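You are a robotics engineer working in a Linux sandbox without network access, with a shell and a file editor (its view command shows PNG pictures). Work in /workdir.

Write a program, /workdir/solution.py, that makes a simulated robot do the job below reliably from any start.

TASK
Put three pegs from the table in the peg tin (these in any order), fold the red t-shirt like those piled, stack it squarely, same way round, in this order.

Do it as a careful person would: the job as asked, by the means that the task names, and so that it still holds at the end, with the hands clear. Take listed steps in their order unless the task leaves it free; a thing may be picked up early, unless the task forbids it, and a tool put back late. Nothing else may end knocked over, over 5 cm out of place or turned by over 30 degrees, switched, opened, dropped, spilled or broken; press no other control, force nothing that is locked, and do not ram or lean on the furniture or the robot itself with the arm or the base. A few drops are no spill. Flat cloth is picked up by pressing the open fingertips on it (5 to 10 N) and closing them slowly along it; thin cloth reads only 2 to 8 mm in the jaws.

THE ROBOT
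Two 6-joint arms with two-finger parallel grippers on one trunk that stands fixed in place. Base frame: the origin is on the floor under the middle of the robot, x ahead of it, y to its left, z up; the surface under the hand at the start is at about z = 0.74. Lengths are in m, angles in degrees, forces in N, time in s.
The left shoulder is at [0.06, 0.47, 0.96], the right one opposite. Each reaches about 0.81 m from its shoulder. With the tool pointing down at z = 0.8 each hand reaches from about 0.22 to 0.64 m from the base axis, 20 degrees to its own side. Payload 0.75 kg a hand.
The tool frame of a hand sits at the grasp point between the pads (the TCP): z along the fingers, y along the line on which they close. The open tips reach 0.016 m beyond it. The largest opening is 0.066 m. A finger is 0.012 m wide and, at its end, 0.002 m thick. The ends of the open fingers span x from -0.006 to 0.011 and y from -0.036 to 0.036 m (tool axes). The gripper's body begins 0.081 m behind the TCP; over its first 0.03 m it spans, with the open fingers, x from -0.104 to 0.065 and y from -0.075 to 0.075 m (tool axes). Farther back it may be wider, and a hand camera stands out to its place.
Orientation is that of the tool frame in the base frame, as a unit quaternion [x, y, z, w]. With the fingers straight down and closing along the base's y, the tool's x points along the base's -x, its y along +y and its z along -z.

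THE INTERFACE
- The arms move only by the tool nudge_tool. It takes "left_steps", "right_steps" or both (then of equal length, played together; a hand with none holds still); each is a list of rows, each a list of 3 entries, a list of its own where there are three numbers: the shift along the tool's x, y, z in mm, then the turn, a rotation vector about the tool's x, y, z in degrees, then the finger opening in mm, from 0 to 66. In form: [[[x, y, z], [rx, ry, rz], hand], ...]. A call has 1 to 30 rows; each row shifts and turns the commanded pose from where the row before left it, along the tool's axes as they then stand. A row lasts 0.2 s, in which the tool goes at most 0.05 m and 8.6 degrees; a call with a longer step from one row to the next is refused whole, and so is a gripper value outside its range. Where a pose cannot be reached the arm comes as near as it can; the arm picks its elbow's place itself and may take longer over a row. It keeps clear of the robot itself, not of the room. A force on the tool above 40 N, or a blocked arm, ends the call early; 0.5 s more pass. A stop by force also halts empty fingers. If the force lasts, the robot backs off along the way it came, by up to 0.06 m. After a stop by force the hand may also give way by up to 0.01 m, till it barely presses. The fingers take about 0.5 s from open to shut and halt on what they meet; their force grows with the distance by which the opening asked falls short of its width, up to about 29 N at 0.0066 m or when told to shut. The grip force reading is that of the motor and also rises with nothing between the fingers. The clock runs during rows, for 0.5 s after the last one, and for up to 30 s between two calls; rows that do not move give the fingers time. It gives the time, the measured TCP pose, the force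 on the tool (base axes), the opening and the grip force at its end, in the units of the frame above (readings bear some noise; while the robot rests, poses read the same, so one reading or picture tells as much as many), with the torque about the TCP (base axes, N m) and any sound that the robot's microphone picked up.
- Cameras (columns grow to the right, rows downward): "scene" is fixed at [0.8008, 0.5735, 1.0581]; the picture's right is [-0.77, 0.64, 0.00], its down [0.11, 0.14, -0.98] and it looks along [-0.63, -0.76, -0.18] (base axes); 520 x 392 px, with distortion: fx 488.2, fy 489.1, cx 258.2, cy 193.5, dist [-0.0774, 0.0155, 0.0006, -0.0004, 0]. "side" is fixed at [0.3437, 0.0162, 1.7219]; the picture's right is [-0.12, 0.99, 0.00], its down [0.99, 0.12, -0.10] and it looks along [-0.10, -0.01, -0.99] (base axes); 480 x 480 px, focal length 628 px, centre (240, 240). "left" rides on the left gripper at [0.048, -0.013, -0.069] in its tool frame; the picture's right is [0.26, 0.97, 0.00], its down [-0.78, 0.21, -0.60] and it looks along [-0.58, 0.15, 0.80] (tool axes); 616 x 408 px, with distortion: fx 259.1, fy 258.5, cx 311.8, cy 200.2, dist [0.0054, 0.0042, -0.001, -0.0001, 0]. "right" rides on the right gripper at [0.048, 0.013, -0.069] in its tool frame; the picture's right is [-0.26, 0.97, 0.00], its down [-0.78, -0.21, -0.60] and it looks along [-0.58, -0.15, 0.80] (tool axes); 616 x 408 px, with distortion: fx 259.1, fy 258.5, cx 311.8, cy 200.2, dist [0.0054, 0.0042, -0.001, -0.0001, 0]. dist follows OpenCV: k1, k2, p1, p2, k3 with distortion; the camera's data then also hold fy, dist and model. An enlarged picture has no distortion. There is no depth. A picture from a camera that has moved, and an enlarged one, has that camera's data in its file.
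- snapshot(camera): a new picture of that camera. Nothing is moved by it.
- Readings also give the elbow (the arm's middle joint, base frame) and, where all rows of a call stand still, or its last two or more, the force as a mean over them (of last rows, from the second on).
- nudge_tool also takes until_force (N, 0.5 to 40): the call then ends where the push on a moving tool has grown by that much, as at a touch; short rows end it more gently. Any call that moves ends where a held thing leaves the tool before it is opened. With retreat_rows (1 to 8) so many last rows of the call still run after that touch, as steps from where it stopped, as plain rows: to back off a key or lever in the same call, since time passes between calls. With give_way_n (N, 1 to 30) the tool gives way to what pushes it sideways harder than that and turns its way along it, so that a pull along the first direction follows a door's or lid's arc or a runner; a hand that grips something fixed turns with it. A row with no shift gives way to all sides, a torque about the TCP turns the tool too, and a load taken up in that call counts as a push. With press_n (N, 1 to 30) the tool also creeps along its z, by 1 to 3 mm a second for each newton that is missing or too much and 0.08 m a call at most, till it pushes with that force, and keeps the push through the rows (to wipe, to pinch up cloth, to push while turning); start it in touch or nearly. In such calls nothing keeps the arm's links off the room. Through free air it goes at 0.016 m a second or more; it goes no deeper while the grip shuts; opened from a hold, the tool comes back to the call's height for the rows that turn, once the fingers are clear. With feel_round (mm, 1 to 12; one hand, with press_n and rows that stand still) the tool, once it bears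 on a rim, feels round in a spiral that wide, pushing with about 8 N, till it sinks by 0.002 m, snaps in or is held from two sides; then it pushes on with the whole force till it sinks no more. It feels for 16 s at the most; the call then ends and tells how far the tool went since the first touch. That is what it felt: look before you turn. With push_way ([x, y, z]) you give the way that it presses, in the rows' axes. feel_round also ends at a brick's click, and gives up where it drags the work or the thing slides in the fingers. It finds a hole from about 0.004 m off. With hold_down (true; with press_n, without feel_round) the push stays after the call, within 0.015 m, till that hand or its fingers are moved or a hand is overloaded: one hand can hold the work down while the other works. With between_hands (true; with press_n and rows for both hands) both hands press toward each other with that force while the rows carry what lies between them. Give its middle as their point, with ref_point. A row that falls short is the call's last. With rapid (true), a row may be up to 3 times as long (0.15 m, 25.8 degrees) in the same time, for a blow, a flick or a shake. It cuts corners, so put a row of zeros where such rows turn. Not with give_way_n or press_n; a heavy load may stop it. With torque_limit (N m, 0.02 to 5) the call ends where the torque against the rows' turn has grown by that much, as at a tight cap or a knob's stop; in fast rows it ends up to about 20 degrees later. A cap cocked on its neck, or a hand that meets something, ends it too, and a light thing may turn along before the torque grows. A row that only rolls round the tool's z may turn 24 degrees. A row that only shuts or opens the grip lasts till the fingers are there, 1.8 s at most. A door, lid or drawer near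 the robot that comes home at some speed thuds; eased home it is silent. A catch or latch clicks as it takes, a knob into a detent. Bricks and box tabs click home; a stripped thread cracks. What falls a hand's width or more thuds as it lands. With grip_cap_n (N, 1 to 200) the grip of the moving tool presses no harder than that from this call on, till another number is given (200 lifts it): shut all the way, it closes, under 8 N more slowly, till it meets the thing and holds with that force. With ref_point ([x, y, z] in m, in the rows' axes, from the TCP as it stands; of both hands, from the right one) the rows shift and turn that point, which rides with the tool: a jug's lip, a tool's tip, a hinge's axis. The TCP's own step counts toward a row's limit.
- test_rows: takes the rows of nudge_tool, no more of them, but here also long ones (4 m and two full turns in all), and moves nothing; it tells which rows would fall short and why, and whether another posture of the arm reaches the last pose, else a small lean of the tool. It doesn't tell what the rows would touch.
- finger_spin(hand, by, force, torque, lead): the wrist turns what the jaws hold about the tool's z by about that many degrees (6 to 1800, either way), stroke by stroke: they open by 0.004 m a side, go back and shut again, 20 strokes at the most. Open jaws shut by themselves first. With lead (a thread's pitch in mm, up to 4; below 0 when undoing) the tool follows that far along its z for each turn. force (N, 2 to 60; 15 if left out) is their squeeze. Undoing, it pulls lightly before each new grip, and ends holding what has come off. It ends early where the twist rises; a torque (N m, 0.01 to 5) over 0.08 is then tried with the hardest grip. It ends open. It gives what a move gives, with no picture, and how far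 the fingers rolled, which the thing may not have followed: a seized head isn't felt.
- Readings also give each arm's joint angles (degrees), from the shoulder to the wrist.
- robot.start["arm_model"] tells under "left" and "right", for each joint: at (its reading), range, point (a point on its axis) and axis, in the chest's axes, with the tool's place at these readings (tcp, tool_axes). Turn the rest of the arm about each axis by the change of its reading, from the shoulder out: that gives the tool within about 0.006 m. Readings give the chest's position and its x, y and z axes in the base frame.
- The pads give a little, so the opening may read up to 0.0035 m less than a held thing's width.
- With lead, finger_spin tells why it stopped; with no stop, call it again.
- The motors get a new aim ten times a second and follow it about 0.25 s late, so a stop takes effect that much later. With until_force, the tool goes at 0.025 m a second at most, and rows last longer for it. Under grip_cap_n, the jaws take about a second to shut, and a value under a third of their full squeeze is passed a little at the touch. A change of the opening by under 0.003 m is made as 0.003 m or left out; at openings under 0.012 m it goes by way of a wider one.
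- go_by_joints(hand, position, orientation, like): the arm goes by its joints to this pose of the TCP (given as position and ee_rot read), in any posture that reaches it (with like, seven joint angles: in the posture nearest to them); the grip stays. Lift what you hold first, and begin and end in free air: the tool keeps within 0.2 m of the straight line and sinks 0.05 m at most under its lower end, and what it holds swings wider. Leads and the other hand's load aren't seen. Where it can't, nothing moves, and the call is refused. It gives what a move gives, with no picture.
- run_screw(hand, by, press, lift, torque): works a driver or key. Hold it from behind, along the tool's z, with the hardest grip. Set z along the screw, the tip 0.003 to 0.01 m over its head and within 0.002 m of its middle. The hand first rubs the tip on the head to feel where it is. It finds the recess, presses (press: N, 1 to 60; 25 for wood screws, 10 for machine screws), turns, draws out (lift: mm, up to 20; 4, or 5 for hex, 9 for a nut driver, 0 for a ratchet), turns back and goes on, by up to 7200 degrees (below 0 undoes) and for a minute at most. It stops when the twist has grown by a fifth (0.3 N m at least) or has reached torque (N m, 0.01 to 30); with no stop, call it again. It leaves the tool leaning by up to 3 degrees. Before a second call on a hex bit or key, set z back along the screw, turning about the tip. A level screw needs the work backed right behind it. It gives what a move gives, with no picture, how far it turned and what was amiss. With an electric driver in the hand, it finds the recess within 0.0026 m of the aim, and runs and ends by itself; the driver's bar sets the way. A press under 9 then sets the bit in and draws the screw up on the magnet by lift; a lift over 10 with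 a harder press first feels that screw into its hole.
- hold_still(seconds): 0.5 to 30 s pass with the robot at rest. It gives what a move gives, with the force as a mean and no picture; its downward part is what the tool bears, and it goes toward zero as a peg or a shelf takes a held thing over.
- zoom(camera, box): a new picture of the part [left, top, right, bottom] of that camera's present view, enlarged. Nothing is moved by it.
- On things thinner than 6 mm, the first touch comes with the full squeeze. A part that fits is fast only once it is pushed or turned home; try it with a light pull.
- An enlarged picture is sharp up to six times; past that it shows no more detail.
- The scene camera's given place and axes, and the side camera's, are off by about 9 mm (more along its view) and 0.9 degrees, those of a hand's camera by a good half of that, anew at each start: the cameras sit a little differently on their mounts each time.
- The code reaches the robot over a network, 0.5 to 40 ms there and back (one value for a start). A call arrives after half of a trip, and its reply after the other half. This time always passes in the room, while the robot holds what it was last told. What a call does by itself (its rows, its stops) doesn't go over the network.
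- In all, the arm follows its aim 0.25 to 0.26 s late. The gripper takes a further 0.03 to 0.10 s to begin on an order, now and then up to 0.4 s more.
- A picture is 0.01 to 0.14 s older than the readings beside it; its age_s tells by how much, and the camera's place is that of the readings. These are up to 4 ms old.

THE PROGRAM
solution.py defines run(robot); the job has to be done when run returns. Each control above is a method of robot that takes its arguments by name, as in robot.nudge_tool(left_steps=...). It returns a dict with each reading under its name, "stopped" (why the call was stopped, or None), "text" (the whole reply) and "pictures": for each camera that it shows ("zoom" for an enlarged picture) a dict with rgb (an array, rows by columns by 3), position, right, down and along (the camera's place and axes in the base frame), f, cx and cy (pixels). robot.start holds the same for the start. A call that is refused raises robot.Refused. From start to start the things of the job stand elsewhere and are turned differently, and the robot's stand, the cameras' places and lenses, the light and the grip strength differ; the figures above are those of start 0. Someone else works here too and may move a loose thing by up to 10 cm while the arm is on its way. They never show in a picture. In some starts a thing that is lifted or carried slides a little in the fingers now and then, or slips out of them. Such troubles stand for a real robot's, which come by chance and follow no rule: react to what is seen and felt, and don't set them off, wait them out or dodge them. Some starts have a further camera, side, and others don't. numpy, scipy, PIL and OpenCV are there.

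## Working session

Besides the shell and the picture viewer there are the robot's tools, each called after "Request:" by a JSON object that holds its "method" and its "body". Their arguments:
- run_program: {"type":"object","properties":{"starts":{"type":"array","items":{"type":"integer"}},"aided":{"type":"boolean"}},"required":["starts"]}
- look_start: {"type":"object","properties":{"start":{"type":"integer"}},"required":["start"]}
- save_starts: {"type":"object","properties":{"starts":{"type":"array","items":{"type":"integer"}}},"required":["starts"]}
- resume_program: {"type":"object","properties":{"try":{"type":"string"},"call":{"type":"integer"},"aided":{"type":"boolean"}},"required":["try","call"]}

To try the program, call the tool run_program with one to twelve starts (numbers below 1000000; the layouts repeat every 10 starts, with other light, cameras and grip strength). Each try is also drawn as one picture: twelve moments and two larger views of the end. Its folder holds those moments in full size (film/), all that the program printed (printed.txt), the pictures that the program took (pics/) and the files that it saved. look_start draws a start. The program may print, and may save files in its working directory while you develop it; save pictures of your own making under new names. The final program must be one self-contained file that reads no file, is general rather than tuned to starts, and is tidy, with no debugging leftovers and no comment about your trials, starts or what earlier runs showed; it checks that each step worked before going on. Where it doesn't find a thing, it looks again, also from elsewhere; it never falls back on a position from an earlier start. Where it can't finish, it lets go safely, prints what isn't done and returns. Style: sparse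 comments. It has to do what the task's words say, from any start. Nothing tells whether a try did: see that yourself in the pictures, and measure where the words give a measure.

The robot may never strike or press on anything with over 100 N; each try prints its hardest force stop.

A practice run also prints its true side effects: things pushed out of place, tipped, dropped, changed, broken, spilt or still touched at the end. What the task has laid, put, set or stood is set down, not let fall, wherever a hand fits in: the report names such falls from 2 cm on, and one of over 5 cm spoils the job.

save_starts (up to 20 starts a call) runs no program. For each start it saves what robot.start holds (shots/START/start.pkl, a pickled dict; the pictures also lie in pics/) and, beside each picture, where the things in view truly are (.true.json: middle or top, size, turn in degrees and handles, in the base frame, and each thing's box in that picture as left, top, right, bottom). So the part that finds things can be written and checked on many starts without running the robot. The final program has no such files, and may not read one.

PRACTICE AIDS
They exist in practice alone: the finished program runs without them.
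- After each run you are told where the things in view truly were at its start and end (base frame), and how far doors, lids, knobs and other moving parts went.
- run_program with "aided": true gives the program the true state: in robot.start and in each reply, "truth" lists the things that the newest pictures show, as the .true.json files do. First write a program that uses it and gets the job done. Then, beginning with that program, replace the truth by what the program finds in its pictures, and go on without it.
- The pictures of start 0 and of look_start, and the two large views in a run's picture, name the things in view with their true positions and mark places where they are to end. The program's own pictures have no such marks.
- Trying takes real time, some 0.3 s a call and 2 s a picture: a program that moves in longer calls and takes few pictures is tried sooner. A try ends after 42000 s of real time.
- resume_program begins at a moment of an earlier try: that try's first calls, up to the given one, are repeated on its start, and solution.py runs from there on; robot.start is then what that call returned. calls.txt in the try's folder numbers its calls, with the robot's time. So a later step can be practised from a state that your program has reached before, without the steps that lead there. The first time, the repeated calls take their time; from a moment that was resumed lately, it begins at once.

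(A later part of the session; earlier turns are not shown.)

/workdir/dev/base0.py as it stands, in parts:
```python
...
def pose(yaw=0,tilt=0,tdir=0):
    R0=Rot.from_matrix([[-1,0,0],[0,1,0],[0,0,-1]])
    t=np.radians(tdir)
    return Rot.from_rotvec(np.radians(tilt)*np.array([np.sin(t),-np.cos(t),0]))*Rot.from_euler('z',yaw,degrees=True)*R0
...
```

View /workdir/runs/003_start0/film.png

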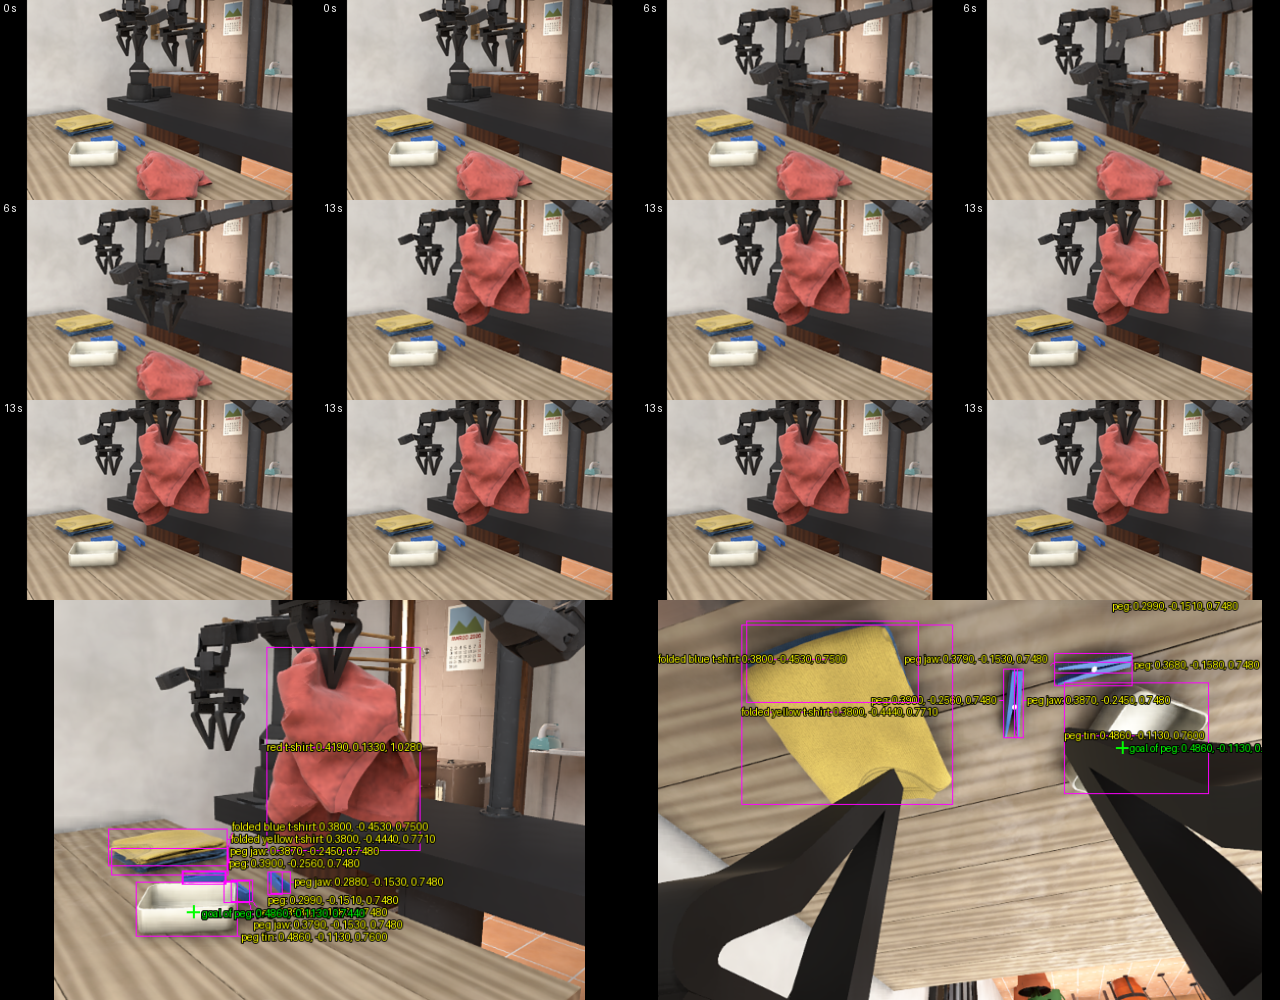

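View /workdir/tmp/a.png

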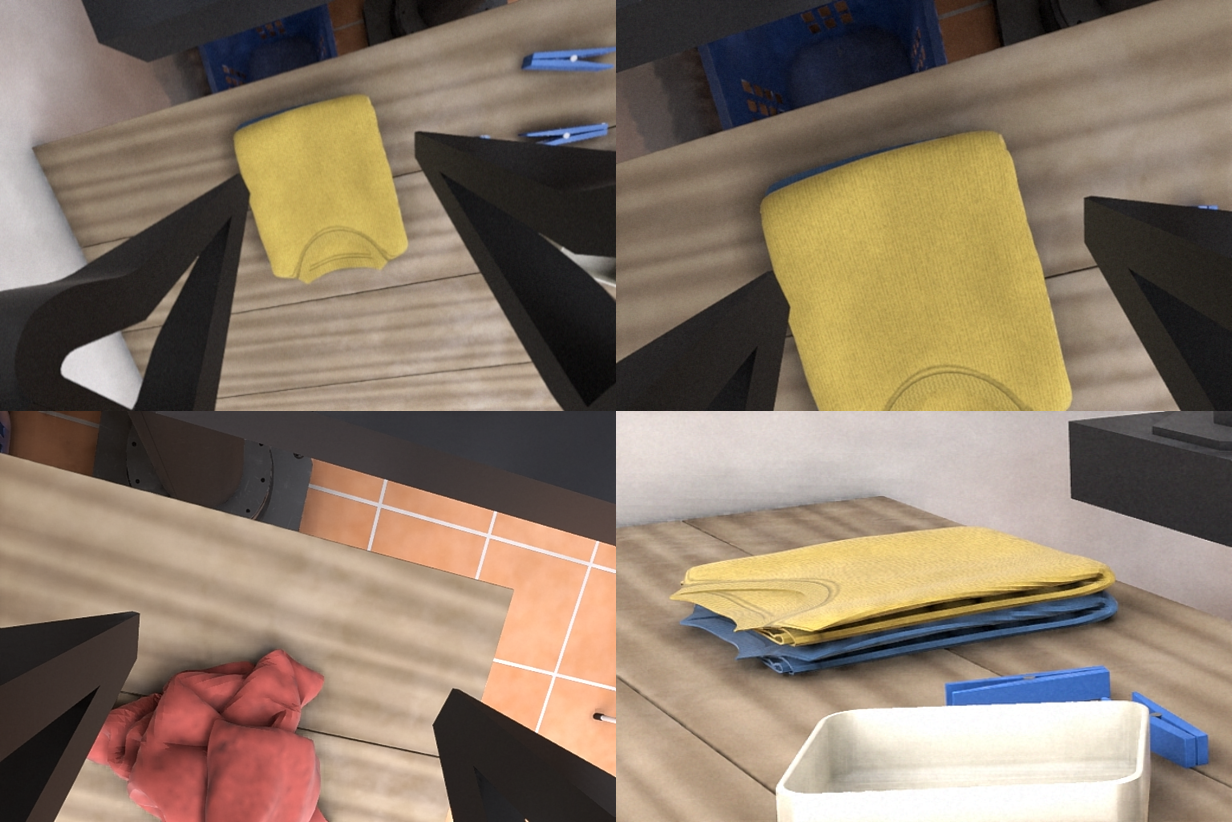

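Request:
{"method": "run_program", "body": {"starts": [0,1,2,3,4,9], "aided": true}}

```text
start 0: the program ran to its end; ended at 19 s after 29 calls; force stops 0; side effects: none; picture: runs/004_start0/film.png
truly, at the start (base frame, m): peg middle [0.299, -0.151, 0.748], turned 75.0 degrees; peg tin top [0.486, -0.113, 0.744], turned 148.0 degrees; peg middle [0.39, -0.256, 0.748], turned -13.0 degrees; peg middle [0.368, -0.158, 0.748], turned -94.0 degrees; red t-shirt middle [0.431, 0.148, 0.773], its own corners (two of the hem, then the upper outer ends) [[0.406, 0.057, 0.742], [0.33, 0.216, 0.745], [0.404, 0.212, 0.741], [0.44, 0.129, 0.741]], the middle of its top edge [0.426, 0.215, 0.742], 18% lying open; peg jaw middle [0.288, -0.153, 0.748], turned to -0.0 degrees (shut 0.0, open 17.0); peg jaw middle [0.379, -0.153, 0.748], turned to -0.0 degrees (shut 0.0, open 17.0); peg jaw middle [0.387, -0.245, 0.748], turned to -0.0 degrees (shut 0.0, open 17.0); peg tin middle [0.486, -0.113, 0.76], turned 148.0 degrees; folded yellow t-shirt middle [0.38, -0.444, 0.771], turned -89.0 degrees; folded blue t-shirt middle [0.38, -0.453, 0.75], turned -92.0 degrees
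truly, at the end (base frame, m): peg middle [0.299, -0.151, 0.748], turned 75.0 degrees; peg tin top [0.486, -0.113, 0.744], turned 148.0 degrees; peg middle [0.39, -0.256, 0.748], turned -13.0 degrees; peg middle [0.368, -0.158, 0.748], turned -94.0 degrees; red t-shirt middle [0.431, 0.148, 0.773], its own corners (two of the hem, then the upper outer ends) [[0.406, 0.057, 0.742], [0.33, 0.216, 0.745], [0.404, 0.212, 0.741], [0.44, 0.129, 0.741]], the middle of its top edge [0.426, 0.215, 0.742], 18% lying open; peg jaw middle [0.387, -0.245, 0.748], turned to -0.0 degrees (shut 0.0, open 17.0); peg jaw middle [0.288, -0.153, 0.748], turned to -0.0 degrees (shut 0.0, open 17.0); peg jaw middle [0.379, -0.153, 0.748], turned to -0.0 degrees (shut 0.0, open 17.0); folded yellow t-shirt middle [0.38, -0.444, 0.771], turned -89.0 degrees; peg tin middle [0.486, -0.113, 0.76], turned 148.0 degrees; folded blue t-shirt middle [0.38, -0.453, 0.75], turned -92.0 degrees
truly, parts that move: peg jaw turns from 0 (shut) to 17 (open) degrees: -0 at the start, -0 to -0 on the way, -0 at the end; peg jaw turns from 0 (shut) to 17 (open) degrees: -0 at the start, -0 to -0 on the way, -0 at the end; peg jaw turns from 0 (shut) to 17 (open) degrees: -0 at the start, -0 to -0 on the way, -0 at the end
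066 0.0 [39.9, 14.4, 0.0, 76.6, -1.8, 114.3, -5.0]
True True
 rows 5 real 3.8 t 5.3 stopped None
    left cmd [0.371 0.188 0.93 ] err mm [-0.7 -2.4 -3.6] rot [ 0.1  0.6 -0.4] F [5.7, -6.0, -0.7] w 0.066 0.0 [41.1, 26.1, 0.0, 80.3, 3.0, 89.0, 10.0]
    right cmd [ 0.28 -0.25  0.9 ] err mm [ 3.  -1.5 -3.7] rot [-0.1  0.1  0.2] F [5.2, 3.2, -1.8] w 0.066 0.0 [42.4, 9.4, 0.0, 112.1, 3.3, 73.4, 10.9]
True True
 rows 5 real 4.4 t 6.8 stopped None
    left cmd [0.291 0.288 0.87 ] err mm [-1.6 -2.7 -0.4] rot [-0.5  0.1 -0.1] F [3.6, -4.0, -1.4] w 0.066 0.0 [37.6, -4.8, 0.0, 136.1, 2.9, 38.8, -9.6]
    right cmd [ 0.3  -0.2   0.85] err mm [3.3 0.2 5.6] rot [ 0.6 -0.4 -0.6] F [1.1, 0.3, 2.6] w 0.066 0.1 [47.9, 12.8, 0.0, 115.1, 0.1, 51.5, 3.4]
True True
 rows 7 real 4.3 t 8.8 stopped None
    left cmd [0.28 0.12 0.95] err mm [ 0.7  3.1 -0.2] rot [-0.   0.2  0.3] F [-4.4, 4.4, -1.4] w 0.066 0.0 [55.5, 7.4, 0.0, 102.7, 4.8, 60.9, -26.2]
    right cmd [ 0.3 -0.4  0.9] err mm [1.2 4.1 0.4] rot [0.6 0.2 0.7] F [4.0, 0.8, -1.0] w 0.066 0.0 [16.6, -10.7, 0.0, 134.3, 0.8, 56.5, 15.4]
True True
 rows 7 real 4.5 t 10.8 stopped None
    left cmd [0.3  0.15 1.1 ] err mm [-1.9  0.7 -6.2] rot [ 0.7  0.8 -0.3] F [-0.2, 0.8, -4.4] w 0.066 0.0 [51.7, -4.7, 0.0, 91.1, 3.3, 75.0, -9.0]
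    right cmd [ 0.45 -0.3   1.05] err mm [-0.7 -1.5 -3.2] rot [ 0.3  0.5 -0.7] F [-7.5, -3.6, -3.4] w 0.066 0.1 [22.9, 20.5, 0.0, 65.1, 1.2, 104.8, 3.8]
True True
 rows 9 real 5.8 t 13.2 stopped None
    left cmd [0.3 0.  0.9] err mm [2.4 4.3 1.3] rot [0.2 0.1 0. ] F [-4.4, 8.4, -1.0] w 0.066 0.1 [62.7, 30.7, 0.0, 76.6, -0.6, 62.9, 2.9]
    right cmd [ 0.3  -0.35  1.05] err mm [ 1.3 -0.2 -1. ] rot [ 0.2  0.3 -0.2] F [3.9, 2.2, 2.3] w 0.066 0.1 [19.7, -20.4, 0.0, 113.5, 9.1, 82.1, -61.0]
True True
 rows 11 real 7.9 t 16.0 stopped None
    left cmd [0.3  0.35 1.05] err mm [-0.8 -1.2 -0.6] rot [-0.9  0.3  0.2] F [2.5, -1.9, 0.6] w 0.066 0.1 [19.8, -20.8, 0.0, 113.9, 9.6, 81.9, -60.9]
    right cmd [ 0.27 -0.02  0.92] err mm [-0.8 -5.2 -0.4] rot [-0.7 -0.2  0.1] F [-1.9, -6.1, 0.1] w 0.066 0.0 [65.8, 18.1, 0.0, 95.2, -3.2, 47.4, 7.3]
True True
 rows 12 real 6.3 t 19.0 stopped None
    left cmd [0.33 0.25 1.05] err mm [-0.5  3.1 -0.5] rot [-0.6  0.3 -0.2] F [-5.0, 3.6, -2.6] w 0.066 0.0 [31.2, 10.9, 0.0, 81.7, 14.0, 108.7, 32.8]
    right cmd [ 0.33 -0.25  1.05] err mm [ 0.4  0.7 -2.6] rot [-0.   0.4  0.4] F [-2.2, -2.1, -3.5] w 0.066 0.0 [31.9, 11.8, 0.0, 80.9, 13.7, 108.9, 33.5]
real end 1798580962.056434

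start 1: the program ran to its end; ended at 19 s after 29 calls; force stops 0; side effects: none; picture: runs/004_start1/film.png
truly, at the start (base frame, m): peg middle [0.227, -0.165, 0.748], turned -128.0 degrees; peg tin top [0.693, -0.176, 0.744], turned -46.0 degrees; peg middle [0.265, -0.265, 0.748], turned 54.0 degrees; peg middle [0.33, -0.16, 0.748], turned 71.0 degrees; red t-shirt middle [0.376, 0.122, 0.773], its own corners (two of the hem, then the upper outer ends) [[0.3, 0.064, 0.742], [0.337, 0.237, 0.745], [0.393, 0.188, 0.741], [0.371, 0.101, 0.741]], the middle of its top edge [0.413, 0.178, 0.742], 18% lying open; peg jaw middle [0.319, -0.162, 0.748], turned to -0.0 degrees (shut 0.0, open 17.0); peg jaw middle [0.254, -0.263, 0.748], turned to -0.0 degrees (shut 0.0, open 17.0); peg jaw middle [0.238, -0.168, 0.748], turned to -0.0 degrees (shut 0.0, open 17.0); folded yellow t-shirt middle [0.427, -0.459, 0.771], turned -95.0 degrees; folded blue t-shirt middle [0.425, -0.472, 0.75], turned -97.0 degrees; peg tin middle [0.693, -0.176, 0.76], turned -46.0 degrees
truly, at the end (base frame, m): peg middle [0.227, -0.165, 0.748], turned -128.0 degrees; peg tin top [0.693, -0.176, 0.744], turned -46.0 degrees; peg middle [0.265, -0.265, 0.748], turned 54.0 degrees; peg middle [0.33, -0.16, 0.748], turned 71.0 degrees; red t-shirt middle [0.376, 0.122, 0.773], its own corners (two of the hem, then the upper outer ends) [[0.3, 0.064, 0.742], [0.337, 0.237, 0.745], [0.393, 0.188, 0.741], [0.371, 0.101, 0.741]], the middle of its top edge [0.413, 0.178, 0.742], 18% lying open; peg jaw middle [0.254, -0.263, 0.748], turned to -0.0 degrees (shut 0.0, open 17.0); peg jaw middle [0.319, -0.162, 0.748], turned to -0.0 degrees (shut 0.0, open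 17.0); peg jaw middle [0.238, -0.168, 0.748], turned to -0.0 degrees (shut 0.0, open 17.0); folded yellow t-shirt middle [0.427, -0.459, 0.771], turned -95.0 degrees; folded blue t-shirt middle [0.425, -0.472, 0.75], turned -97.0 degrees
truly, parts that move: peg jaw turns from 0 (shut) to 17 (open) degrees: -0 at the start, -0 to -0 on the way, -0 at the end; peg jaw turns from 0 (shut) to 17 (open) degrees: -0 at the start, -0 to -0 on the way, -0 at the end; peg jaw turns from 0 (shut) to 17 (open) degrees: -0 at the start, -0 to -0 on the way, -0 at the end
, 0.0, 76.7, -2.2, 114.1, -4.6]
True True
 rows 5 real 5.3 t 5.1 stopped None
    left cmd [0.316 0.162 0.93 ] err mm [-3.  -3.  -2.1] rot [ 0.1  0.6 -0.5] F [5.2, -7.0, -0.7] w 0.0659 0.1 [48.5, 21.8, 0.0, 86.8, 4.9, 86.1, 16.8]
    right cmd [ 0.28 -0.25  0.9 ] err mm [ 2.  -2.   0.2] rot [-0.2  0.2 -0.1] F [4.9, 3.3, -1.2] w 0.0659 0.0 [42.4, 8.9, 0.0, 112.1, 3.3, 74.0, 11.1]
True True
 rows 5 real 3.5 t 6.7 stopped None
    left cmd [0.236 0.262 0.87 ] err mm [ 0.5 -1.3  0.7] rot [-0.4  0.   0.8] F [4.1, -3.7, -1.0] w 0.0659 0.0 [50.5, -8.7, 0.0, 140.0, -1.3, 38.5, 7.2]
    right cmd [ 0.3  -0.2   0.85] err mm [ 4.6 -0.7  5.3] rot [ 0.6 -0.9 -0.7] F [1.1, 0.1, 1.3] w 0.0659 0.0 [47.9, 12.7, 0.0, 115.3, -0.4, 51.1, 3.9]
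True True
 rows 7 real 5.4 t 8.7 stopped None
    left cmd [0.28 0.12 0.95] err mm [1.4 4.7 1.5] rot [-0.2 -0.1  0.8] F [-3.5, 3.7, -1.4] w 0.0659 0.0 [55.4, 7.0, 0.0, 103.0, 4.6, 60.8, -25.8]
    right cmd [ 0.3 -0.4  0.9] err mm [2.  4.3 1.2] rot [ 0.3 -0.2  0.5] F [4.3, 2.0, -1.1] w 0.0659 0.0 [16.8, -10.9, 0.0, 134.3, 0.4, 56.4, 16.1]
True True
 rows 7 real 5.0 t 10.7 stopped None
    left cmd [0.3  0.15 1.1 ] err mm [-1.5  1.1 -7. ] rot [ 0.8  0.5 -0.7] F [-0.5, -0.4, -2.4] w 0.0659 0.0 [51.7, -4.8, 0.0, 91.4, 3.2, 74.6, -9.4]
    right cmd [ 0.45 -0.3   1.05] err mm [-0.6 -1.8 -1.5] rot [-0.   0.  -0.5] F [-7.2, -3.6, -3.7] w 0.0659 0.0 [23.1, 20.3, 0.0, 65.0, 0.7, 104.7, 3.7]
True True
 rows 9 real 5.8 t 13.1 stopped None
    left cmd [0.3 0.  0.9] err mm [1.1 4.3 0.9] rot [ 0.1 -0.1  0. ] F [-3.9, 6.0, 0.4] w 0.0659 0.0 [62.9, 30.6, 0.0, 76.8, -0.8, 62.7, 3.2]
    right cmd [ 0.3  -0.35  1.05] err mm [1.  0.9 0. ] rot [-0.1 -0.3 -0. ] F [3.8, 2.5, 3.5] w 0.0659 0.1 [20.4, -20.7, 0.0, 113.5, 8.5, 81.9, -60.5]
True True
 rows 11 real 6.2 t 15.9 stopped None
    left cmd [0.3  0.35 1.05] err mm [-3.   1.  -3.2] rot [-0.4  0.6 -0.1] F [1.8, -2.7, -0.1] w 0.0659 0.0 [19.7, -21.1, 0.0, 114.5, 9.3, 82.0, -61.3]
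    right cmd [ 0.27 -0.02  0.92] err mm [ 1.3 -6.3 -2. ] rot [-0.8 -0.4  0.2] F [-2.1, -4.9, 0.6] w 0.0659 0.0 [65.5, 18.2, 0.0, 95.4, -3.4, 47.1, 7.0]
True True
 rows 12 real 7.1 t 18.9 stopped None
    left cmd [0.33 0.25 1.05] err mm [-2.4  3.6  0.6] rot [-0.7  0.2  0.1] F [-4.7, 3.2, -2.8] w 0.0659 0.1 [31.3, 10.5, 0.0, 82.0, 14.0, 108.6, 33.2]
    right cmd [ 0.33 -0.25  1.05] err mm [-0.4  0.5 -2.3] rot [-0.1 -0.   0.6] F [-4.0, -2.6, -2.8] w 0.0659 0.2 [32.1, 11.4, 0.0, 81.1, 13.4, 108.7, 33.4]
real end 1798580968.072098

start 2: the program ran to its end; ended at 18 s after 29 calls; force stops 0; side effects: none; picture: runs/004_start2/film.png
truly, at the start (base frame, m): peg middle [0.258, -0.195, 0.748], turned -74.0 degrees; peg tin top [0.666, -0.174, 0.744], turned -2.0 degrees; peg middle [0.321, -0.187, 0.748], turned -62.0 degrees; peg middle [0.326, -0.266, 0.748], turned -165.0 degrees; red t-shirt middle [0.389, 0.129, 0.773], its own corners (two of the hem, then the upper outer ends) [[0.326, 0.058, 0.742], [0.329, 0.235, 0.745], [0.393, 0.198, 0.741], [0.389, 0.108, 0.741]], the middle of its top edge [0.415, 0.191, 0.742], 18% lying open; peg jaw middle [0.327, -0.177, 0.748], turned to -0.0 degrees (shut 0.0, open 17.0); peg jaw middle [0.267, -0.187, 0.748], turned to -0.0 degrees (shut 0.0, open 17.0); folded yellow t-shirt middle [0.374, -0.487, 0.771], turned -63.0 degrees; peg jaw middle [0.334, -0.275, 0.748], turned to -0.0 degrees (shut 0.0, open 17.0); folded blue t-shirt middle [0.377, -0.499, 0.75], turned -66.0 degrees; peg tin middle [0.666, -0.174, 0.76], turned -2.0 degrees
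truly, at the end (base frame, m): peg middle [0.258, -0.195, 0.748], turned -74.0 degrees; peg tin top [0.666, -0.174, 0.744], turned -2.0 degrees; peg middle [0.321, -0.187, 0.748], turned -62.0 degrees; peg middle [0.326, -0.266, 0.748], turned -165.0 degrees; red t-shirt middle [0.389, 0.129, 0.773], its own corners (two of the hem, then the upper outer ends) [[0.326, 0.058, 0.742], [0.329, 0.235, 0.745], [0.393, 0.198, 0.741], [0.389, 0.108, 0.741]], the middle of its top edge [0.415, 0.191, 0.742], 18% lying open; peg jaw middle [0.334, -0.275, 0.748], turned to -0.0 degrees (shut 0.0, open 17.0); peg jaw middle [0.327, -0.177, 0.748], turned to -0.0 degrees (shut 0.0, open 17.0); peg jaw middle [0.267, -0.187, 0.748], turned to -0.0 degrees (shut 0.0, open 17.0); folded yellow t-shirt middle [0.374, -0.487, 0.771], turned -63.0 degrees; folded blue t-shirt middle [0.377, -0.499, 0.75], turned -66.0 degrees
truly, parts that move: peg jaw turns from 0 (shut) to 17 (open) degrees: -0 at the start, -0 to -0 on the way, -0 at the end; peg jaw turns from 0 (shut) to 17 (open) degrees: -0 at the start, -0 to -0 on the way, -0 at the end; peg jaw turns from 0 (shut) to 17 (open) degrees: -0 at the start, -0 to -0 on the way, -0 at the end
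 [40.0, 14.4, 0.0, 76.7, -2.4, 114.1, -4.9]
True True
 rows 5 real 4.3 t 5.0 stopped None
    left cmd [0.329 0.169 0.93 ] err mm [ 1.7 -0.4 -3. ] rot [-0.1  0.4 -0.5] F [5.8, -5.4, 0.1] w 0.066 0.0 [45.9, 22.7, 0.0, 85.6, 4.3, 86.5, 14.5]
    right cmd [ 0.28 -0.25  0.9 ] err mm [ 2.1 -1.1 -1. ] rot [-0.5 -0.1  0.1] F [4.7, 3.6, -0.8] w 0.066 0.0 [42.8, 9.0, 0.0, 112.1, 3.0, 73.8, 11.5]
True True
 rows 5 real 4.8 t 6.5 stopped None
    left cmd [0.249 0.269 0.87 ] err mm [1.2 0.5 0.9] rot [-0.6  0.1  0.2] F [3.0, -4.0, -0.3] w 0.066 0.0 [46.5, -8.3, 0.0, 139.6, 0.1, 38.5, 1.5]
    right cmd [ 0.3  -0.2   0.85] err mm [ 6.2 -1.3  5. ] rot [ 0.  -0.6 -0.4] F [0.6, 0.6, 2.4] w 0.066 0.0 [47.7, 13.2, 0.0, 114.7, -0.6, 51.8, 3.5]
True True
 rows 7 real 4.9 t 8.4 stopped None
    left cmd [0.28 0.12 0.95] err mm [-0.8  5.   0.3] rot [-0.2 -0.2  0.5] F [-4.4, 5.1, -1.2] w 0.066 0.0 [55.6, 6.8, 0.0, 103.5, 4.6, 60.5, -25.9]
    right cmd [ 0.3 -0.4  0.9] err mm [ 1.9  2.3 -0.4] rot [ 0.1 -0.3  0.5] F [4.9, 1.3, -1.2] w 0.066 0.0 [16.6, -10.8, 0.0, 134.6, 0.1, 56.0, 16.0]
True True
 rows 7 real 4.7 t 10.4 stopped None
    left cmd [0.3  0.15 1.1 ] err mm [-3.9  2.5 -7.8] rot [ 0.8  0.6 -0.7] F [-0.3, 0.0, -2.8] w 0.066 0.1 [51.9, -5.2, 0.0, 92.0, 3.1, 74.5, -9.2]
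    right cmd [ 0.45 -0.3   1.05] err mm [-2.2 -3.6 -1.3] rot [-0.   0.  -0.5] F [-6.8, -2.0, -3.7] w 0.066 0.0 [23.0, 19.8, 0.0, 65.7, 0.6, 104.5, 3.6]
True True
 rows 9 real 5.1 t 12.7 stopped None
    left cmd [0.3 0.  0.9] err mm [0.2 3.1 3. ] rot [ 0.1 -0.2 -0.4] F [-4.1, 8.3, -0.1] w 0.066 0.1 [63.0, 30.6, 0.0, 76.5, -0.7, 63.0, 2.8]
    right cmd [ 0.3  -0.35  1.05] err mm [0.6 2.1 0.7] rot [-0.2 -0.3 -0.2] F [3.6, 2.7, 2.1] w 0.066 0.0 [20.8, -20.6, 0.0, 113.3, 8.4, 82.1, -59.8]
True True
 rows 11 real 7.1 t 15.4 stopped None
    left cmd [0.3  0.35 1.05] err mm [ 0.1 -0.8 -2.6] rot [-0.6  0.6  0.3] F [1.2, -1.1, -0.9] w 0.066 0.1 [19.8, -20.4, 0.0, 113.8, 9.4, 82.0, -60.8]
    right cmd [ 0.27 -0.02  0.92] err mm [ 2.3 -6.7 -5. ] rot [-1.2 -0.4 -0. ] F [-2.5, -6.6, -0.1] w 0.066 0.2 [65.5, 18.7, 0.0, 95.2, -3.6, 47.3, 7.3]
True True
 rows 12 real 7.2 t 18.3 stopped None
    left cmd [0.33 0.25 1.05] err mm [-2.2  3.5 -0.4] rot [-0.5 -0.  -0.3] F [-5.5, 3.1, -2.8] w 0.066 0.1 [31.4, 10.5, 0.0, 82.1, 13.8, 108.5, 32.9]
    right cmd [ 0.33 -0.25  1.05] err mm [-1.1 -0.1 -5.7] rot [-0.5  0.1  0.2] F [-2.9, -2.5, -3.6] w 0.066 0.0 [32.1, 11.4, 0.0, 81.9, 13.2, 108.1, 33.7]
real end 1798580966.736094

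start 3: the program ran to its end; ended at 19 s after 29 calls; force stops 0; side effects: none; picture: runs/004_start3/film.png
truly, at the start (base frame, m): peg middle [0.31, -0.234, 0.748], turned 17.0 degrees; peg tin top [0.441, -0.056, 0.744], turned -111.0 degrees; peg middle [0.259, -0.169, 0.748], turned -142.0 degrees; peg middle [0.325, -0.15, 0.748], turned -87.0 degrees; red t-shirt middle [0.429, 0.186, 0.773], its own corners (two of the hem, then the upper outer ends) [[0.35, 0.134, 0.742], [0.398, 0.304, 0.745], [0.451, 0.251, 0.741], [0.423, 0.165, 0.741]], the middle of its top edge [0.47, 0.239, 0.742], 18% lying open; peg tin middle [0.441, -0.056, 0.76], turned -111.0 degrees; peg jaw middle [0.335, -0.144, 0.748], turned to -0.0 degrees (shut 0.0, open 17.0); peg jaw middle [0.302, -0.225, 0.748], turned to -0.0 degrees (shut 0.0, open 17.0); peg jaw middle [0.269, -0.174, 0.748], turned to -0.0 degrees (shut 0.0, open 17.0); folded yellow t-shirt middle [0.42, -0.393, 0.771], turned -95.0 degrees; folded blue t-shirt middle [0.418, -0.406, 0.75], turned -98.0 degrees
truly, at the end (base frame, m): peg middle [0.31, -0.234, 0.748], turned 17.0 degrees; peg tin top [0.441, -0.056, 0.744], turned -111.0 degrees; peg middle [0.259, -0.169, 0.748], turned -142.0 degrees; peg middle [0.325, -0.15, 0.748], turned -87.0 degrees; red t-shirt middle [0.429, 0.186, 0.773], its own corners (two of the hem, then the upper outer ends) [[0.35, 0.134, 0.742], [0.398, 0.304, 0.745], [0.451, 0.251, 0.741], [0.423, 0.165, 0.741]], the middle of its top edge [0.47, 0.239, 0.742], 18% lying open; peg jaw middle [0.302, -0.225, 0.748], turned to -0.0 degrees (shut 0.0, open 17.0); peg jaw middle [0.269, -0.174, 0.748], turned to -0.0 degrees (shut 0.0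, open 17.0); peg jaw middle [0.335, -0.144, 0.748], turned to -0.0 degrees (shut 0.0, open 17.0); folded yellow t-shirt middle [0.42, -0.393, 0.771], turned -95.0 degrees; folded blue t-shirt middle [0.418, -0.406, 0.75], turned -98.0 degrees; peg tin middle [0.441, -0.056, 0.76], turned -111.0 degrees
truly, parts that move: peg jaw turns from 0 (shut) to 17 (open) degrees: -0 at the start, -0 to -0 on the way, -0 at the end; peg jaw turns from 0 (shut) to 17 (open) degrees: -0 at the start, -0 to -0 on the way, -0 at the end; peg jaw turns from 0 (shut) to 17 (open) degrees: -0 at the start, -0 to -0 on the way, -0 at the end
5, 0.0, 76.4, -1.7, 114.3, -4.6]
True True
 rows 5 real 3.8 t 5.1 stopped None
    left cmd [0.369 0.226 0.93 ] err mm [-0.5 -4.  -2.4] rot [-0.2  0.4 -0.7] F [6.5, -5.5, -0.5] w 0.0659 0.0 [37.7, 21.3, 0.0, 87.7, 2.2, 86.2, 6.4]
    right cmd [ 0.28 -0.25  0.9 ] err mm [ 4.9  1.8 -0.8] rot [-0.2  0.2 -0.2] F [5.7, 3.7, -0.6] w 0.0659 0.2 [42.6, 9.8, 0.0, 111.0, 3.4, 74.3, 11.3]
True True
 rows 5 real 5.6 t 6.6 stopped None
    left cmd [0.289 0.326 0.87 ] err mm [-1.7 -4.   3. ] rot [-0.5  0.2 -0. ] F [3.9, -3.3, -0.8] w 0.0659 0.1 [30.8, -9.3, 0.0, 140.2, 4.7, 39.4, -17.7]
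    right cmd [ 0.3  -0.2   0.85] err mm [4.5 3.  5.6] rot [ 0.7 -0.5 -0.4] F [0.4, 0.0, 2.3] w 0.0659 0.1 [48.1, 13.1, 0.0, 114.5, 0.2, 51.6, 3.4]
True True
 rows 7 real 4.3 t 8.6 stopped None
    left cmd [0.28 0.12 0.95] err mm [ 0.7  4.2 -0.1] rot [ 0.1 -0.   0.7] F [-2.3, 4.2, -1.9] w 0.0659 0.2 [55.5, 7.2, 0.0, 103.0, 4.4, 60.8, -25.7]
    right cmd [ 0.3 -0.4  0.9] err mm [ 1.   3.5 -2. ] rot [0.6 0.2 0.6] F [4.8, 0.7, -0.1] w 0.0659 0.1 [16.5, -10.6, 0.0, 134.7, 0.7, 56.0, 15.5]
True True
 rows 7 real 5.2 t 10.5 stopped None
    left cmd [0.3  0.15 1.1 ] err mm [-5.1 -1.3 -6.9] rot [ 0.6  0.4 -1. ] F [0.0, 0.1, -4.2] w 0.0659 0.1 [52.4, -5.0, 0.0, 91.6, 2.9, 74.4, -8.9]
    right cmd [ 0.45 -0.3   1.05] err mm [-0.1  0.  -1.6] rot [ 0.2  0.6 -0.6] F [-8.5, -3.1, -3.6] w 0.0659 0.1 [23.1, 20.9, 0.0, 64.1, 1.1, 105.5, 3.8]
True True
 rows 9 real 5.4 t 12.9 stopped None
    left cmd [0.3 0.  0.9] err mm [0.7 3.2 1.3] rot [ 0.2 -0.1 -0.2] F [-4.0, 7.7, 0.0] w 0.0659 0.0 [63.0, 30.7, 0.0, 76.6, -0.8, 62.8, 3.1]
    right cmd [ 0.3  -0.35  1.05] err mm [ 0.8  1.9 -0.4] rot [ 0.3 -0.  -0. ] F [3.1, 2.8, 2.2] w 0.0659 0.1 [20.3, -20.6, 0.0, 113.6, 8.9, 81.9, -60.6]
True True
 rows 11 real 7.4 t 15.6 stopped None
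    left cmd [0.3  0.35 1.05] err mm [-1.  -1.7 -3.8] rot [-0.6  0.2 -0.2] F [1.9, -1.8, -0.7] w 0.0659 0.1 [20.1, -20.7, 0.0, 114.3, 9.4, 81.4, -61.1]
    right cmd [ 0.27 -0.02  0.92] err mm [ 1.  -3.8 -2.5] rot [-0.8 -0.2  0.2] F [-1.5, -6.5, -0.2] w 0.0659 0.0 [65.6, 18.7, 0.0, 94.8, -3.1, 47.4, 7.0]
True True
 rows 12 real 7.3 t 18.6 stopped None
    left cmd [0.33 0.25 1.05] err mm [0.1 3.3 1.2] rot [-0.3 -0.  -0.2] F [-5.7, 4.1, -2.4] w 0.0659 0.0 [31.4, 10.9, 0.0, 81.2, 13.6, 109.0, 33.2]
    right cmd [ 0.33 -0.25  1.05] err mm [-1.8  0.3 -2.6] rot [-0.   0.2  0.4] F [-4.8, -3.1, -3.5] w 0.0659 0.0 [32.0, 11.3, 0.0, 81.5, 13.7, 108.6, 33.5]
real end 1798580965.7494588

start 4: the program ran to its end; ended at 19 s after 29 calls; force stops 0; side effects: none; picture: runs/004_start4/film.png
truly, at the start (base frame, m): peg middle [0.351, -0.191, 0.748], turned -176.0 degrees; peg tin top [0.724, -0.215, 0.744], turned -2.0 degrees; peg middle [0.332, -0.124, 0.748], turned -69.0 degrees; peg middle [0.277, -0.194, 0.748], turned -89.0 degrees; red t-shirt middle [0.451, 0.157, 0.773], its own corners (two of the hem, then the upper outer ends) [[0.434, 0.064, 0.742], [0.344, 0.216, 0.745], [0.419, 0.218, 0.741], [0.462, 0.138, 0.741]], the middle of its top edge [0.44, 0.223, 0.742], 18% lying open; folded yellow t-shirt middle [0.49, -0.375, 0.771], turned -103.0 degrees; folded blue t-shirt middle [0.486, -0.385, 0.75], turned -106.0 degrees; peg jaw middle [0.357, -0.201, 0.748], turned to -0.0 degrees (shut 0.0, open 17.0); peg jaw middle [0.34, -0.116, 0.748], turned to -0.0 degrees (shut 0.0, open 17.0); peg jaw middle [0.287, -0.189, 0.748], turned to -0.0 degrees (shut 0.0, open 17.0); peg tin middle [0.724, -0.215, 0.76], turned -2.0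 degrees
truly, at the end (base frame, m): peg middle [0.351, -0.191, 0.748], turned -176.0 degrees; peg tin top [0.724, -0.215, 0.744], turned -2.0 degrees; peg middle [0.332, -0.124, 0.748], turned -69.0 degrees; peg middle [0.277, -0.194, 0.748], turned -89.0 degrees; red t-shirt middle [0.451, 0.157, 0.773], its own corners (two of the hem, then the upper outer ends) [[0.434, 0.064, 0.742], [0.344, 0.216, 0.745], [0.419, 0.218, 0.741], [0.462, 0.138, 0.741]], the middle of its top edge [0.44, 0.223, 0.742], 18% lying open; peg jaw middle [0.357, -0.201, 0.748], turned to -0.0 degrees (shut 0.0, open 17.0); peg jaw middle [0.287, -0.189, 0.748], turned to -0.0 degrees (shut 0.0, open 17.0); peg jaw middle [0.34, -0.116, 0.748], turned to -0.0 degrees (shut 0.0, open 17.0); folded yellow t-shirt middle [0.49, -0.375, 0.771], turned -103.0 degrees; folded blue t-shirt middle [0.486, -0.385, 0.75], turned -106.0 degrees
truly, parts that move: peg jaw turns from 0 (shut) to 17 (open) degrees: -0 at the start, -0 to -0 on the way, -0 at the end; peg jaw turns from 0 (shut) to 17 (open) degrees: -0 at the start, -0 to -0 on the way, -0 at the end; peg jaw turns from 0 (shut) to 17 (open) degrees: -0 at the start, -0 to -0 on the way, -0 at the end
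, 77.0, -2.4, 113.8, -4.7]
True True
 rows 5 real 3.5 t 5.1 stopped None
    left cmd [0.391 0.197 0.93 ] err mm [ 0.5 -1.1 -4.8] rot [-0.1  0.6 -0.5] F [5.6, -5.5, -0.3] w 0.0661 0.1 [38.4, 28.0, 0.0, 77.3, 2.5, 90.1, 7.5]
    right cmd [ 0.28 -0.25  0.9 ] err mm [ 5.6 -2.  -1.2] rot [-0.5 -0.1  0.1] F [5.1, 4.3, -1.4] w 0.0661 0.0 [42.3, 9.4, 0.0, 111.6, 2.8, 73.9, 11.0]
True True
 rows 5 real 4.2 t 6.7 stopped None
    left cmd [0.311 0.297 0.87 ] err mm [-1.3 -2.8 -0.5] rot [-0.3  0.5  0.4] F [3.9, -3.5, -1.3] w 0.0661 0.0 [33.5, -2.7, 0.0, 133.6, 3.8, 39.6, -13.9]
    right cmd [ 0.3  -0.2   0.85] err mm [ 5.8 -0.3  5.2] rot [ 0.3 -1.  -0.6] F [1.8, 1.0, 2.5] w 0.0661 0.1 [47.9, 12.9, 0.0, 114.9, -0.7, 51.3, 3.9]
True True
 rows 7 real 4.6 t 8.7 stopped None
    left cmd [0.28 0.12 0.95] err mm [-0.2  5.6  0.4] rot [ 0.2 -0.2  0.4] F [-3.5, 4.9, -1.5] w 0.0661 0.1 [55.6, 6.9, 0.0, 103.2, 4.3, 61.0, -25.8]
    right cmd [ 0.3 -0.4  0.9] err mm [2.6 1.3 2.6] rot [ 0.2 -0.8  0.5] F [5.1, 1.6, -0.8] w 0.0661 0.0 [16.4, -11.5, 0.0, 134.5, 0.0, 56.1, 15.9]
True True
 rows 7 real 5.0 t 10.7 stopped None
    left cmd [0.3  0.15 1.1 ] err mm [-2.8  0.6 -6.2] rot [ 0.7  0.4 -0.6] F [0.4, -0.8, -3.7] w 0.0661 0.2 [52.0, -5.0, 0.0, 91.4, 2.9, 74.6, -9.0]
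    right cmd [ 0.45 -0.3   1.05] err mm [-0.8 -3.7 -0.6] rot [-0.1 -0.4 -0.8] F [-8.7, -3.5, -3.8] w 0.0661 0.0 [22.9, 19.9, 0.0, 65.5, 0.5, 104.4, 3.7]
True True
 rows 9 real 5.8 t 13.1 stopped None
    left cmd [0.3 0.  0.9] err mm [1.6 4.6 1.3] rot [ 0.1 -0.1  0.2] F [-3.0, 6.7, -0.2] w 0.0661 0.0 [62.8, 30.6, 0.0, 76.9, -0.8, 62.7, 3.3]
    right cmd [ 0.3  -0.35  1.05] err mm [0.3 0.5 0.3] rot [-0.  -0.5  0. ] F [4.2, 2.6, 2.5] w 0.0661 0.0 [20.4, -20.9, 0.0, 113.7, 8.5, 81.8, -60.5]
True True
 rows 11 real 7.7 t 15.8 stopped None
    left cmd [0.3  0.35 1.05] err mm [-1.3 -0.5 -0.2] rot [-0.7  0.3  0.2] F [2.2, -1.8, -0.5] w 0.0661 0.1 [19.8, -20.9, 0.0, 113.9, 9.5, 82.1, -60.9]
    right cmd [ 0.27 -0.02  0.92] err mm [ 4.2 -5.2 -3.5] rot [-1.  -0.6  0.1] F [-2.3, -6.9, -0.2] w 0.0661 0.0 [65.3, 18.8, 0.0, 94.8, -3.5, 47.3, 6.9]
True True
 rows 12 real 7.7 t 18.8 stopped None
    left cmd [0.33 0.25 1.05] err mm [-0.8  2.9  1.6] rot [-0.5  0.1 -0.1] F [-5.4, 3.6, -3.1] w 0.0661 0.0 [31.4, 10.8, 0.0, 81.3, 13.8, 109.0, 33.2]
    right cmd [ 0.33 -0.25  1.05] err mm [-1.1 -0.4 -4.2] rot [-0.6 -0.2  0.6] F [-3.7, -2.2, -3.8] w 0.0661 0.0 [32.2, 11.4, 0.0, 81.6, 13.0, 108.5, 33.4]
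real end 1798580965.4900572

start 9: the program ran to its end; ended at 20 s after 29 calls; force stops 0; side effects: none; picture: runs/004_start9/film.png
truly, at the start (base frame, m): peg middle [0.327, -0.089, 0.748], turned -74.0 degrees; peg tin top [0.663, -0.11, 0.744], turned -9.0 degrees; peg middle [0.291, -0.192, 0.748], turned 178.0 degrees; peg middle [0.262, -0.116, 0.748], turned -90.0 degrees; red t-shirt middle [0.348, 0.241, 0.773], its own corners (two of the hem, then the upper outer ends) [[0.323, 0.15, 0.742], [0.247, 0.31, 0.745], [0.322, 0.305, 0.741], [0.357, 0.222, 0.741]], the middle of its top edge [0.344, 0.308, 0.742], 18% lying open; peg jaw middle [0.296, -0.202, 0.748], turned to -0.0 degrees (shut 0.0, open 17.0); folded yellow t-shirt middle [0.383, -0.341, 0.771], turned -74.0 degrees; peg jaw middle [0.335, -0.081, 0.748], turned to -0.0 degrees (shut 0.0, open 17.0); folded blue t-shirt middle [0.385, -0.344, 0.75], turned -76.0 degrees; peg jaw middle [0.272, -0.111, 0.748], turned to -0.0 degrees (shut 0.0, open 17.0); peg tin middle [0.663, -0.11, 0.76], turned -9.0 degrees
truly, at the end (base frame, m): peg middle [0.327, -0.089, 0.748], turned -74.0 degrees; peg tin top [0.663, -0.11, 0.744], turned -9.0 degrees; peg middle [0.291, -0.192, 0.748], turned 178.0 degrees; peg middle [0.262, -0.116, 0.748], turned -90.0 degrees; red t-shirt middle [0.348, 0.241, 0.773], its own corners (two of the hem, then the upper outer ends) [[0.323, 0.15, 0.742], [0.247, 0.31, 0.745], [0.322, 0.305, 0.741], [0.357, 0.222, 0.741]], the middle of its top edge [0.344, 0.308, 0.742], 18% lying open; folded yellow t-shirt middle [0.383, -0.341, 0.771], turned -74.0 degrees; peg jaw middle [0.296, -0.202, 0.748], turned to -0.0 degrees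 (shut 0.0, open 17.0); folded blue t-shirt middle [0.385, -0.344, 0.75], turned -76.0 degrees; peg jaw middle [0.272, -0.111, 0.748], turned to -0.0 degrees (shut 0.0, open 17.0); peg jaw middle [0.335, -0.081, 0.748], turned to -0.0 degrees (shut 0.0, open 17.0)
truly, parts that move: peg jaw turns from 0 (shut) to 17 (open) degrees: -0 at the start, -0 to -0 on the way, -0 at the end; peg jaw turns from 0 (shut) to 17 (open) degrees: -0 at the start, -0 to -0 on the way, -0 at the end; peg jaw turns from 0 (shut) to 17 (open) degrees: -0 at the start, -0 to -0 on the way, -0 at the end
0.1 [40.0, 14.2, 0.0, 76.8, -2.0, 113.8, -4.7]
True True
 rows 6 real 4.7 t 5.4 stopped None
    left cmd [0.288 0.281 0.93 ] err mm [-0.5 -2.  -1.5] rot [-0.3  0.3 -0.4] F [3.5, -3.3, -0.6] w 0.066 0.1 [38.4, 4.0, 0.0, 112.5, 2.5, 78.6, 7.1]
    right cmd [ 0.28 -0.25  0.9 ] err mm [ 3.   0.3 -1.8] rot [-0.1  0.1  0.2] F [3.8, 3.2, -0.6] w 0.066 0.0 [42.6, 9.4, 0.0, 111.8, 3.3, 73.7, 11.1]
True True
 rows 5 real 4.5 t 7.0 stopped None
    left cmd [0.208 0.381 0.87 ] err mm [ 1.4 -3.5  0.4] rot [-0.7 -0.4 -0. ] F [2.7, -2.1, 0.4] w 0.066 0.0 [27.8, -29.8, 0.0, 157.4, 5.1, 42.3, -20.6]
    right cmd [ 0.3  -0.2   0.85] err mm [4.2 2.5 4.3] rot [ 0.6 -0.8 -0.5] F [1.6, 0.7, 2.1] w 0.066 0.1 [48.2, 13.2, 0.0, 114.8, -0.2, 51.2, 3.8]
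True True
 rows 9 real 6.0 t 9.6 stopped None
    left cmd [0.28 0.12 0.95] err mm [ 1.3  4.7 -0.3] rot [ 0.  -0.3  0.5] F [-2.6, 4.8, -0.4] w 0.066 0.0 [55.5, 7.1, 0.0, 103.1, 4.3, 60.6, -25.8]
    right cmd [ 0.3 -0.4  0.9] err mm [0.6 5.  0.6] rot [ 0.3 -0.3  0.5] F [3.1, 1.5, -0.8] w 0.066 0.1 [17.0, -11.1, 0.0, 134.6, 0.4, 56.2, 16.3]
True True
 rows 7 real 4.4 t 11.6 stopped None
    left cmd [0.3  0.15 1.1 ] err mm [-2.1  0.3 -7.2] rot [ 0.7  0.6 -0.8] F [0.1, -0.4, -2.5] w 0.066 0.0 [51.8, -4.7, 0.0, 91.3, 3.2, 74.7, -9.3]
    right cmd [ 0.45 -0.3   1.05] err mm [-0.8 -1.4  0.1] rot [ 0.4  0.3 -0.8] F [-7.0, -2.8, -3.6] w 0.066 0.1 [22.9, 20.4, 0.0, 64.5, 1.1, 105.2, 3.9]
True True
 rows 9 real 6.7 t 14.0 stopped None
    left cmd [0.3 0.  0.9] err mm [1.2 3.6 0.5] rot [ 0.1 -0.1  0. ] F [-2.8, 6.5, -0.9] w 0.066 0.0 [62.9, 30.7, 0.0, 76.9, -0.8, 62.5, 3.2]
    right cmd [ 0.3  -0.35  1.05] err mm [1.6 2.7 0.1] rot [0.3 0.  0.1] F [3.2, 2.3, 2.4] w 0.066 0.1 [20.4, -20.3, 0.0, 113.2, 8.9, 82.1, -60.5]
True True
 rows 11 real 6.8 t 16.8 stopped None
    left cmd [0.3  0.35 1.05] err mm [-2.4  0.1 -4.7] rot [-0.5  0.7  0.1] F [1.2, -0.3, -1.1] w 0.066 0.2 [19.8, -20.8, 0.0, 114.6, 9.5, 81.7, -61.0]
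    right cmd [ 0.27 -0.02  0.92] err mm [ 1.5 -5.1 -1.1] rot [-0.9 -0.3 -0.1] F [-2.5, -5.6, -0.3] w 0.066 0.0 [65.6, 18.4, 0.0, 94.8, -3.4, 47.6, 7.3]
True True
 rows 12 real 9.2 t 19.9 stopped None
    left cmd [0.33 0.25 1.05] err mm [-0.2  2.2  0.6] rot [-0.7 -0.  -0.4] F [-4.6, 2.8, -1.6] w 0.066 0.1 [31.4, 10.9, 0.0, 81.3, 13.9, 108.8, 32.9]
    right cmd [ 0.33 -0.25  1.05] err mm [-1.  -0.2 -3.3] rot [-0.1  0.4  0.5] F [-1.5, -1.2, -3.9] w 0.066 0.1 [31.8, 11.5, 0.0, 81.4, 13.7, 108.8, 33.3]
real end 1798580978.3891873
```

```bash
cd /workdir; tail -30 tmp/load.txt | paste - - | tail -16
cat > tmp/a1.py <<'E'
import pickle,numpy as np,cv2,sys
sys.path.insert(0,'tmp')
L=pickle.load(open('runs/004_start0/log.pkl','rb'))
ims=[e['pic']['rgb'][:,:,::-1] for e in L if e['cam']=='left']
cv2.imwrite('tmp/a.png',np.vstack([np.hstack(ims[i*3:i*3+3]) for i in range(3)]))
print([t for t in L[0]['truth']][:2])
E
python3 tmp/a1.py; ls runs/004_start0/pics | head -30
```

```text
21:47:49	0.00 0.00 0.00 2/126 1121
21:47:59	0.00 0.00 0.00 2/126 1124
21:48:09	0.00 0.00 0.00 1/126 1127
21:48:19	0.15 0.03 0.01 2/146 1170
21:48:29	0.13 0.03 0.01 1/150 1181
21:48:39	0.11 0.03 0.01 1/149 1184
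21:48:49	0.09 0.03 0.01 1/149 1187
21:48:59	0.08 0.03 0.01 2/149 1190
21:49:09	0.06 0.03 0.01 2/149 1193
21:49:19	0.05 0.03 0.00 2/149 1196
21:49:29	0.05 0.02 0.00 2/136 1201
21:49:39	0.04 0.02 0.00 2/130 1249
21:49:49	0.03 0.02 0.00 2/127 1261
21:49:59	0.03 0.02 0.00 2/126 1264
21:50:09	0.02 0.02 0.00 2/126 1267
[{'name': 'peg', 'centre': [0.299, -0.151, 0.748], 'size': [0.08, 0.009, 0.016], 'yaw': 75.0, 'tilt': 0, 'foot_top_z': [0.74, 0.756]}, {'name': 'peg tin', 'top': [0.486, -0.113, 0.744], 'size': [0.128, 0.098], 'yaw': 148.0}]
000_left.json
000_left.png
000_right.json
000_right.png
000_scene.json
000_scene.png
000_side.json
000_side.png
002_left.json
002_left.png
003_right.json
003_right.png
005_left.json
005_left.png
006_right.json
006_right.png
009_left.json
009_left.png
010_right.json
010_right.png
012_left.json
012_left.png
013_right.json
013_right.png
015_left.json
015_left.png
016_right.json
016_right.png
019_left.json
019_left.png
```

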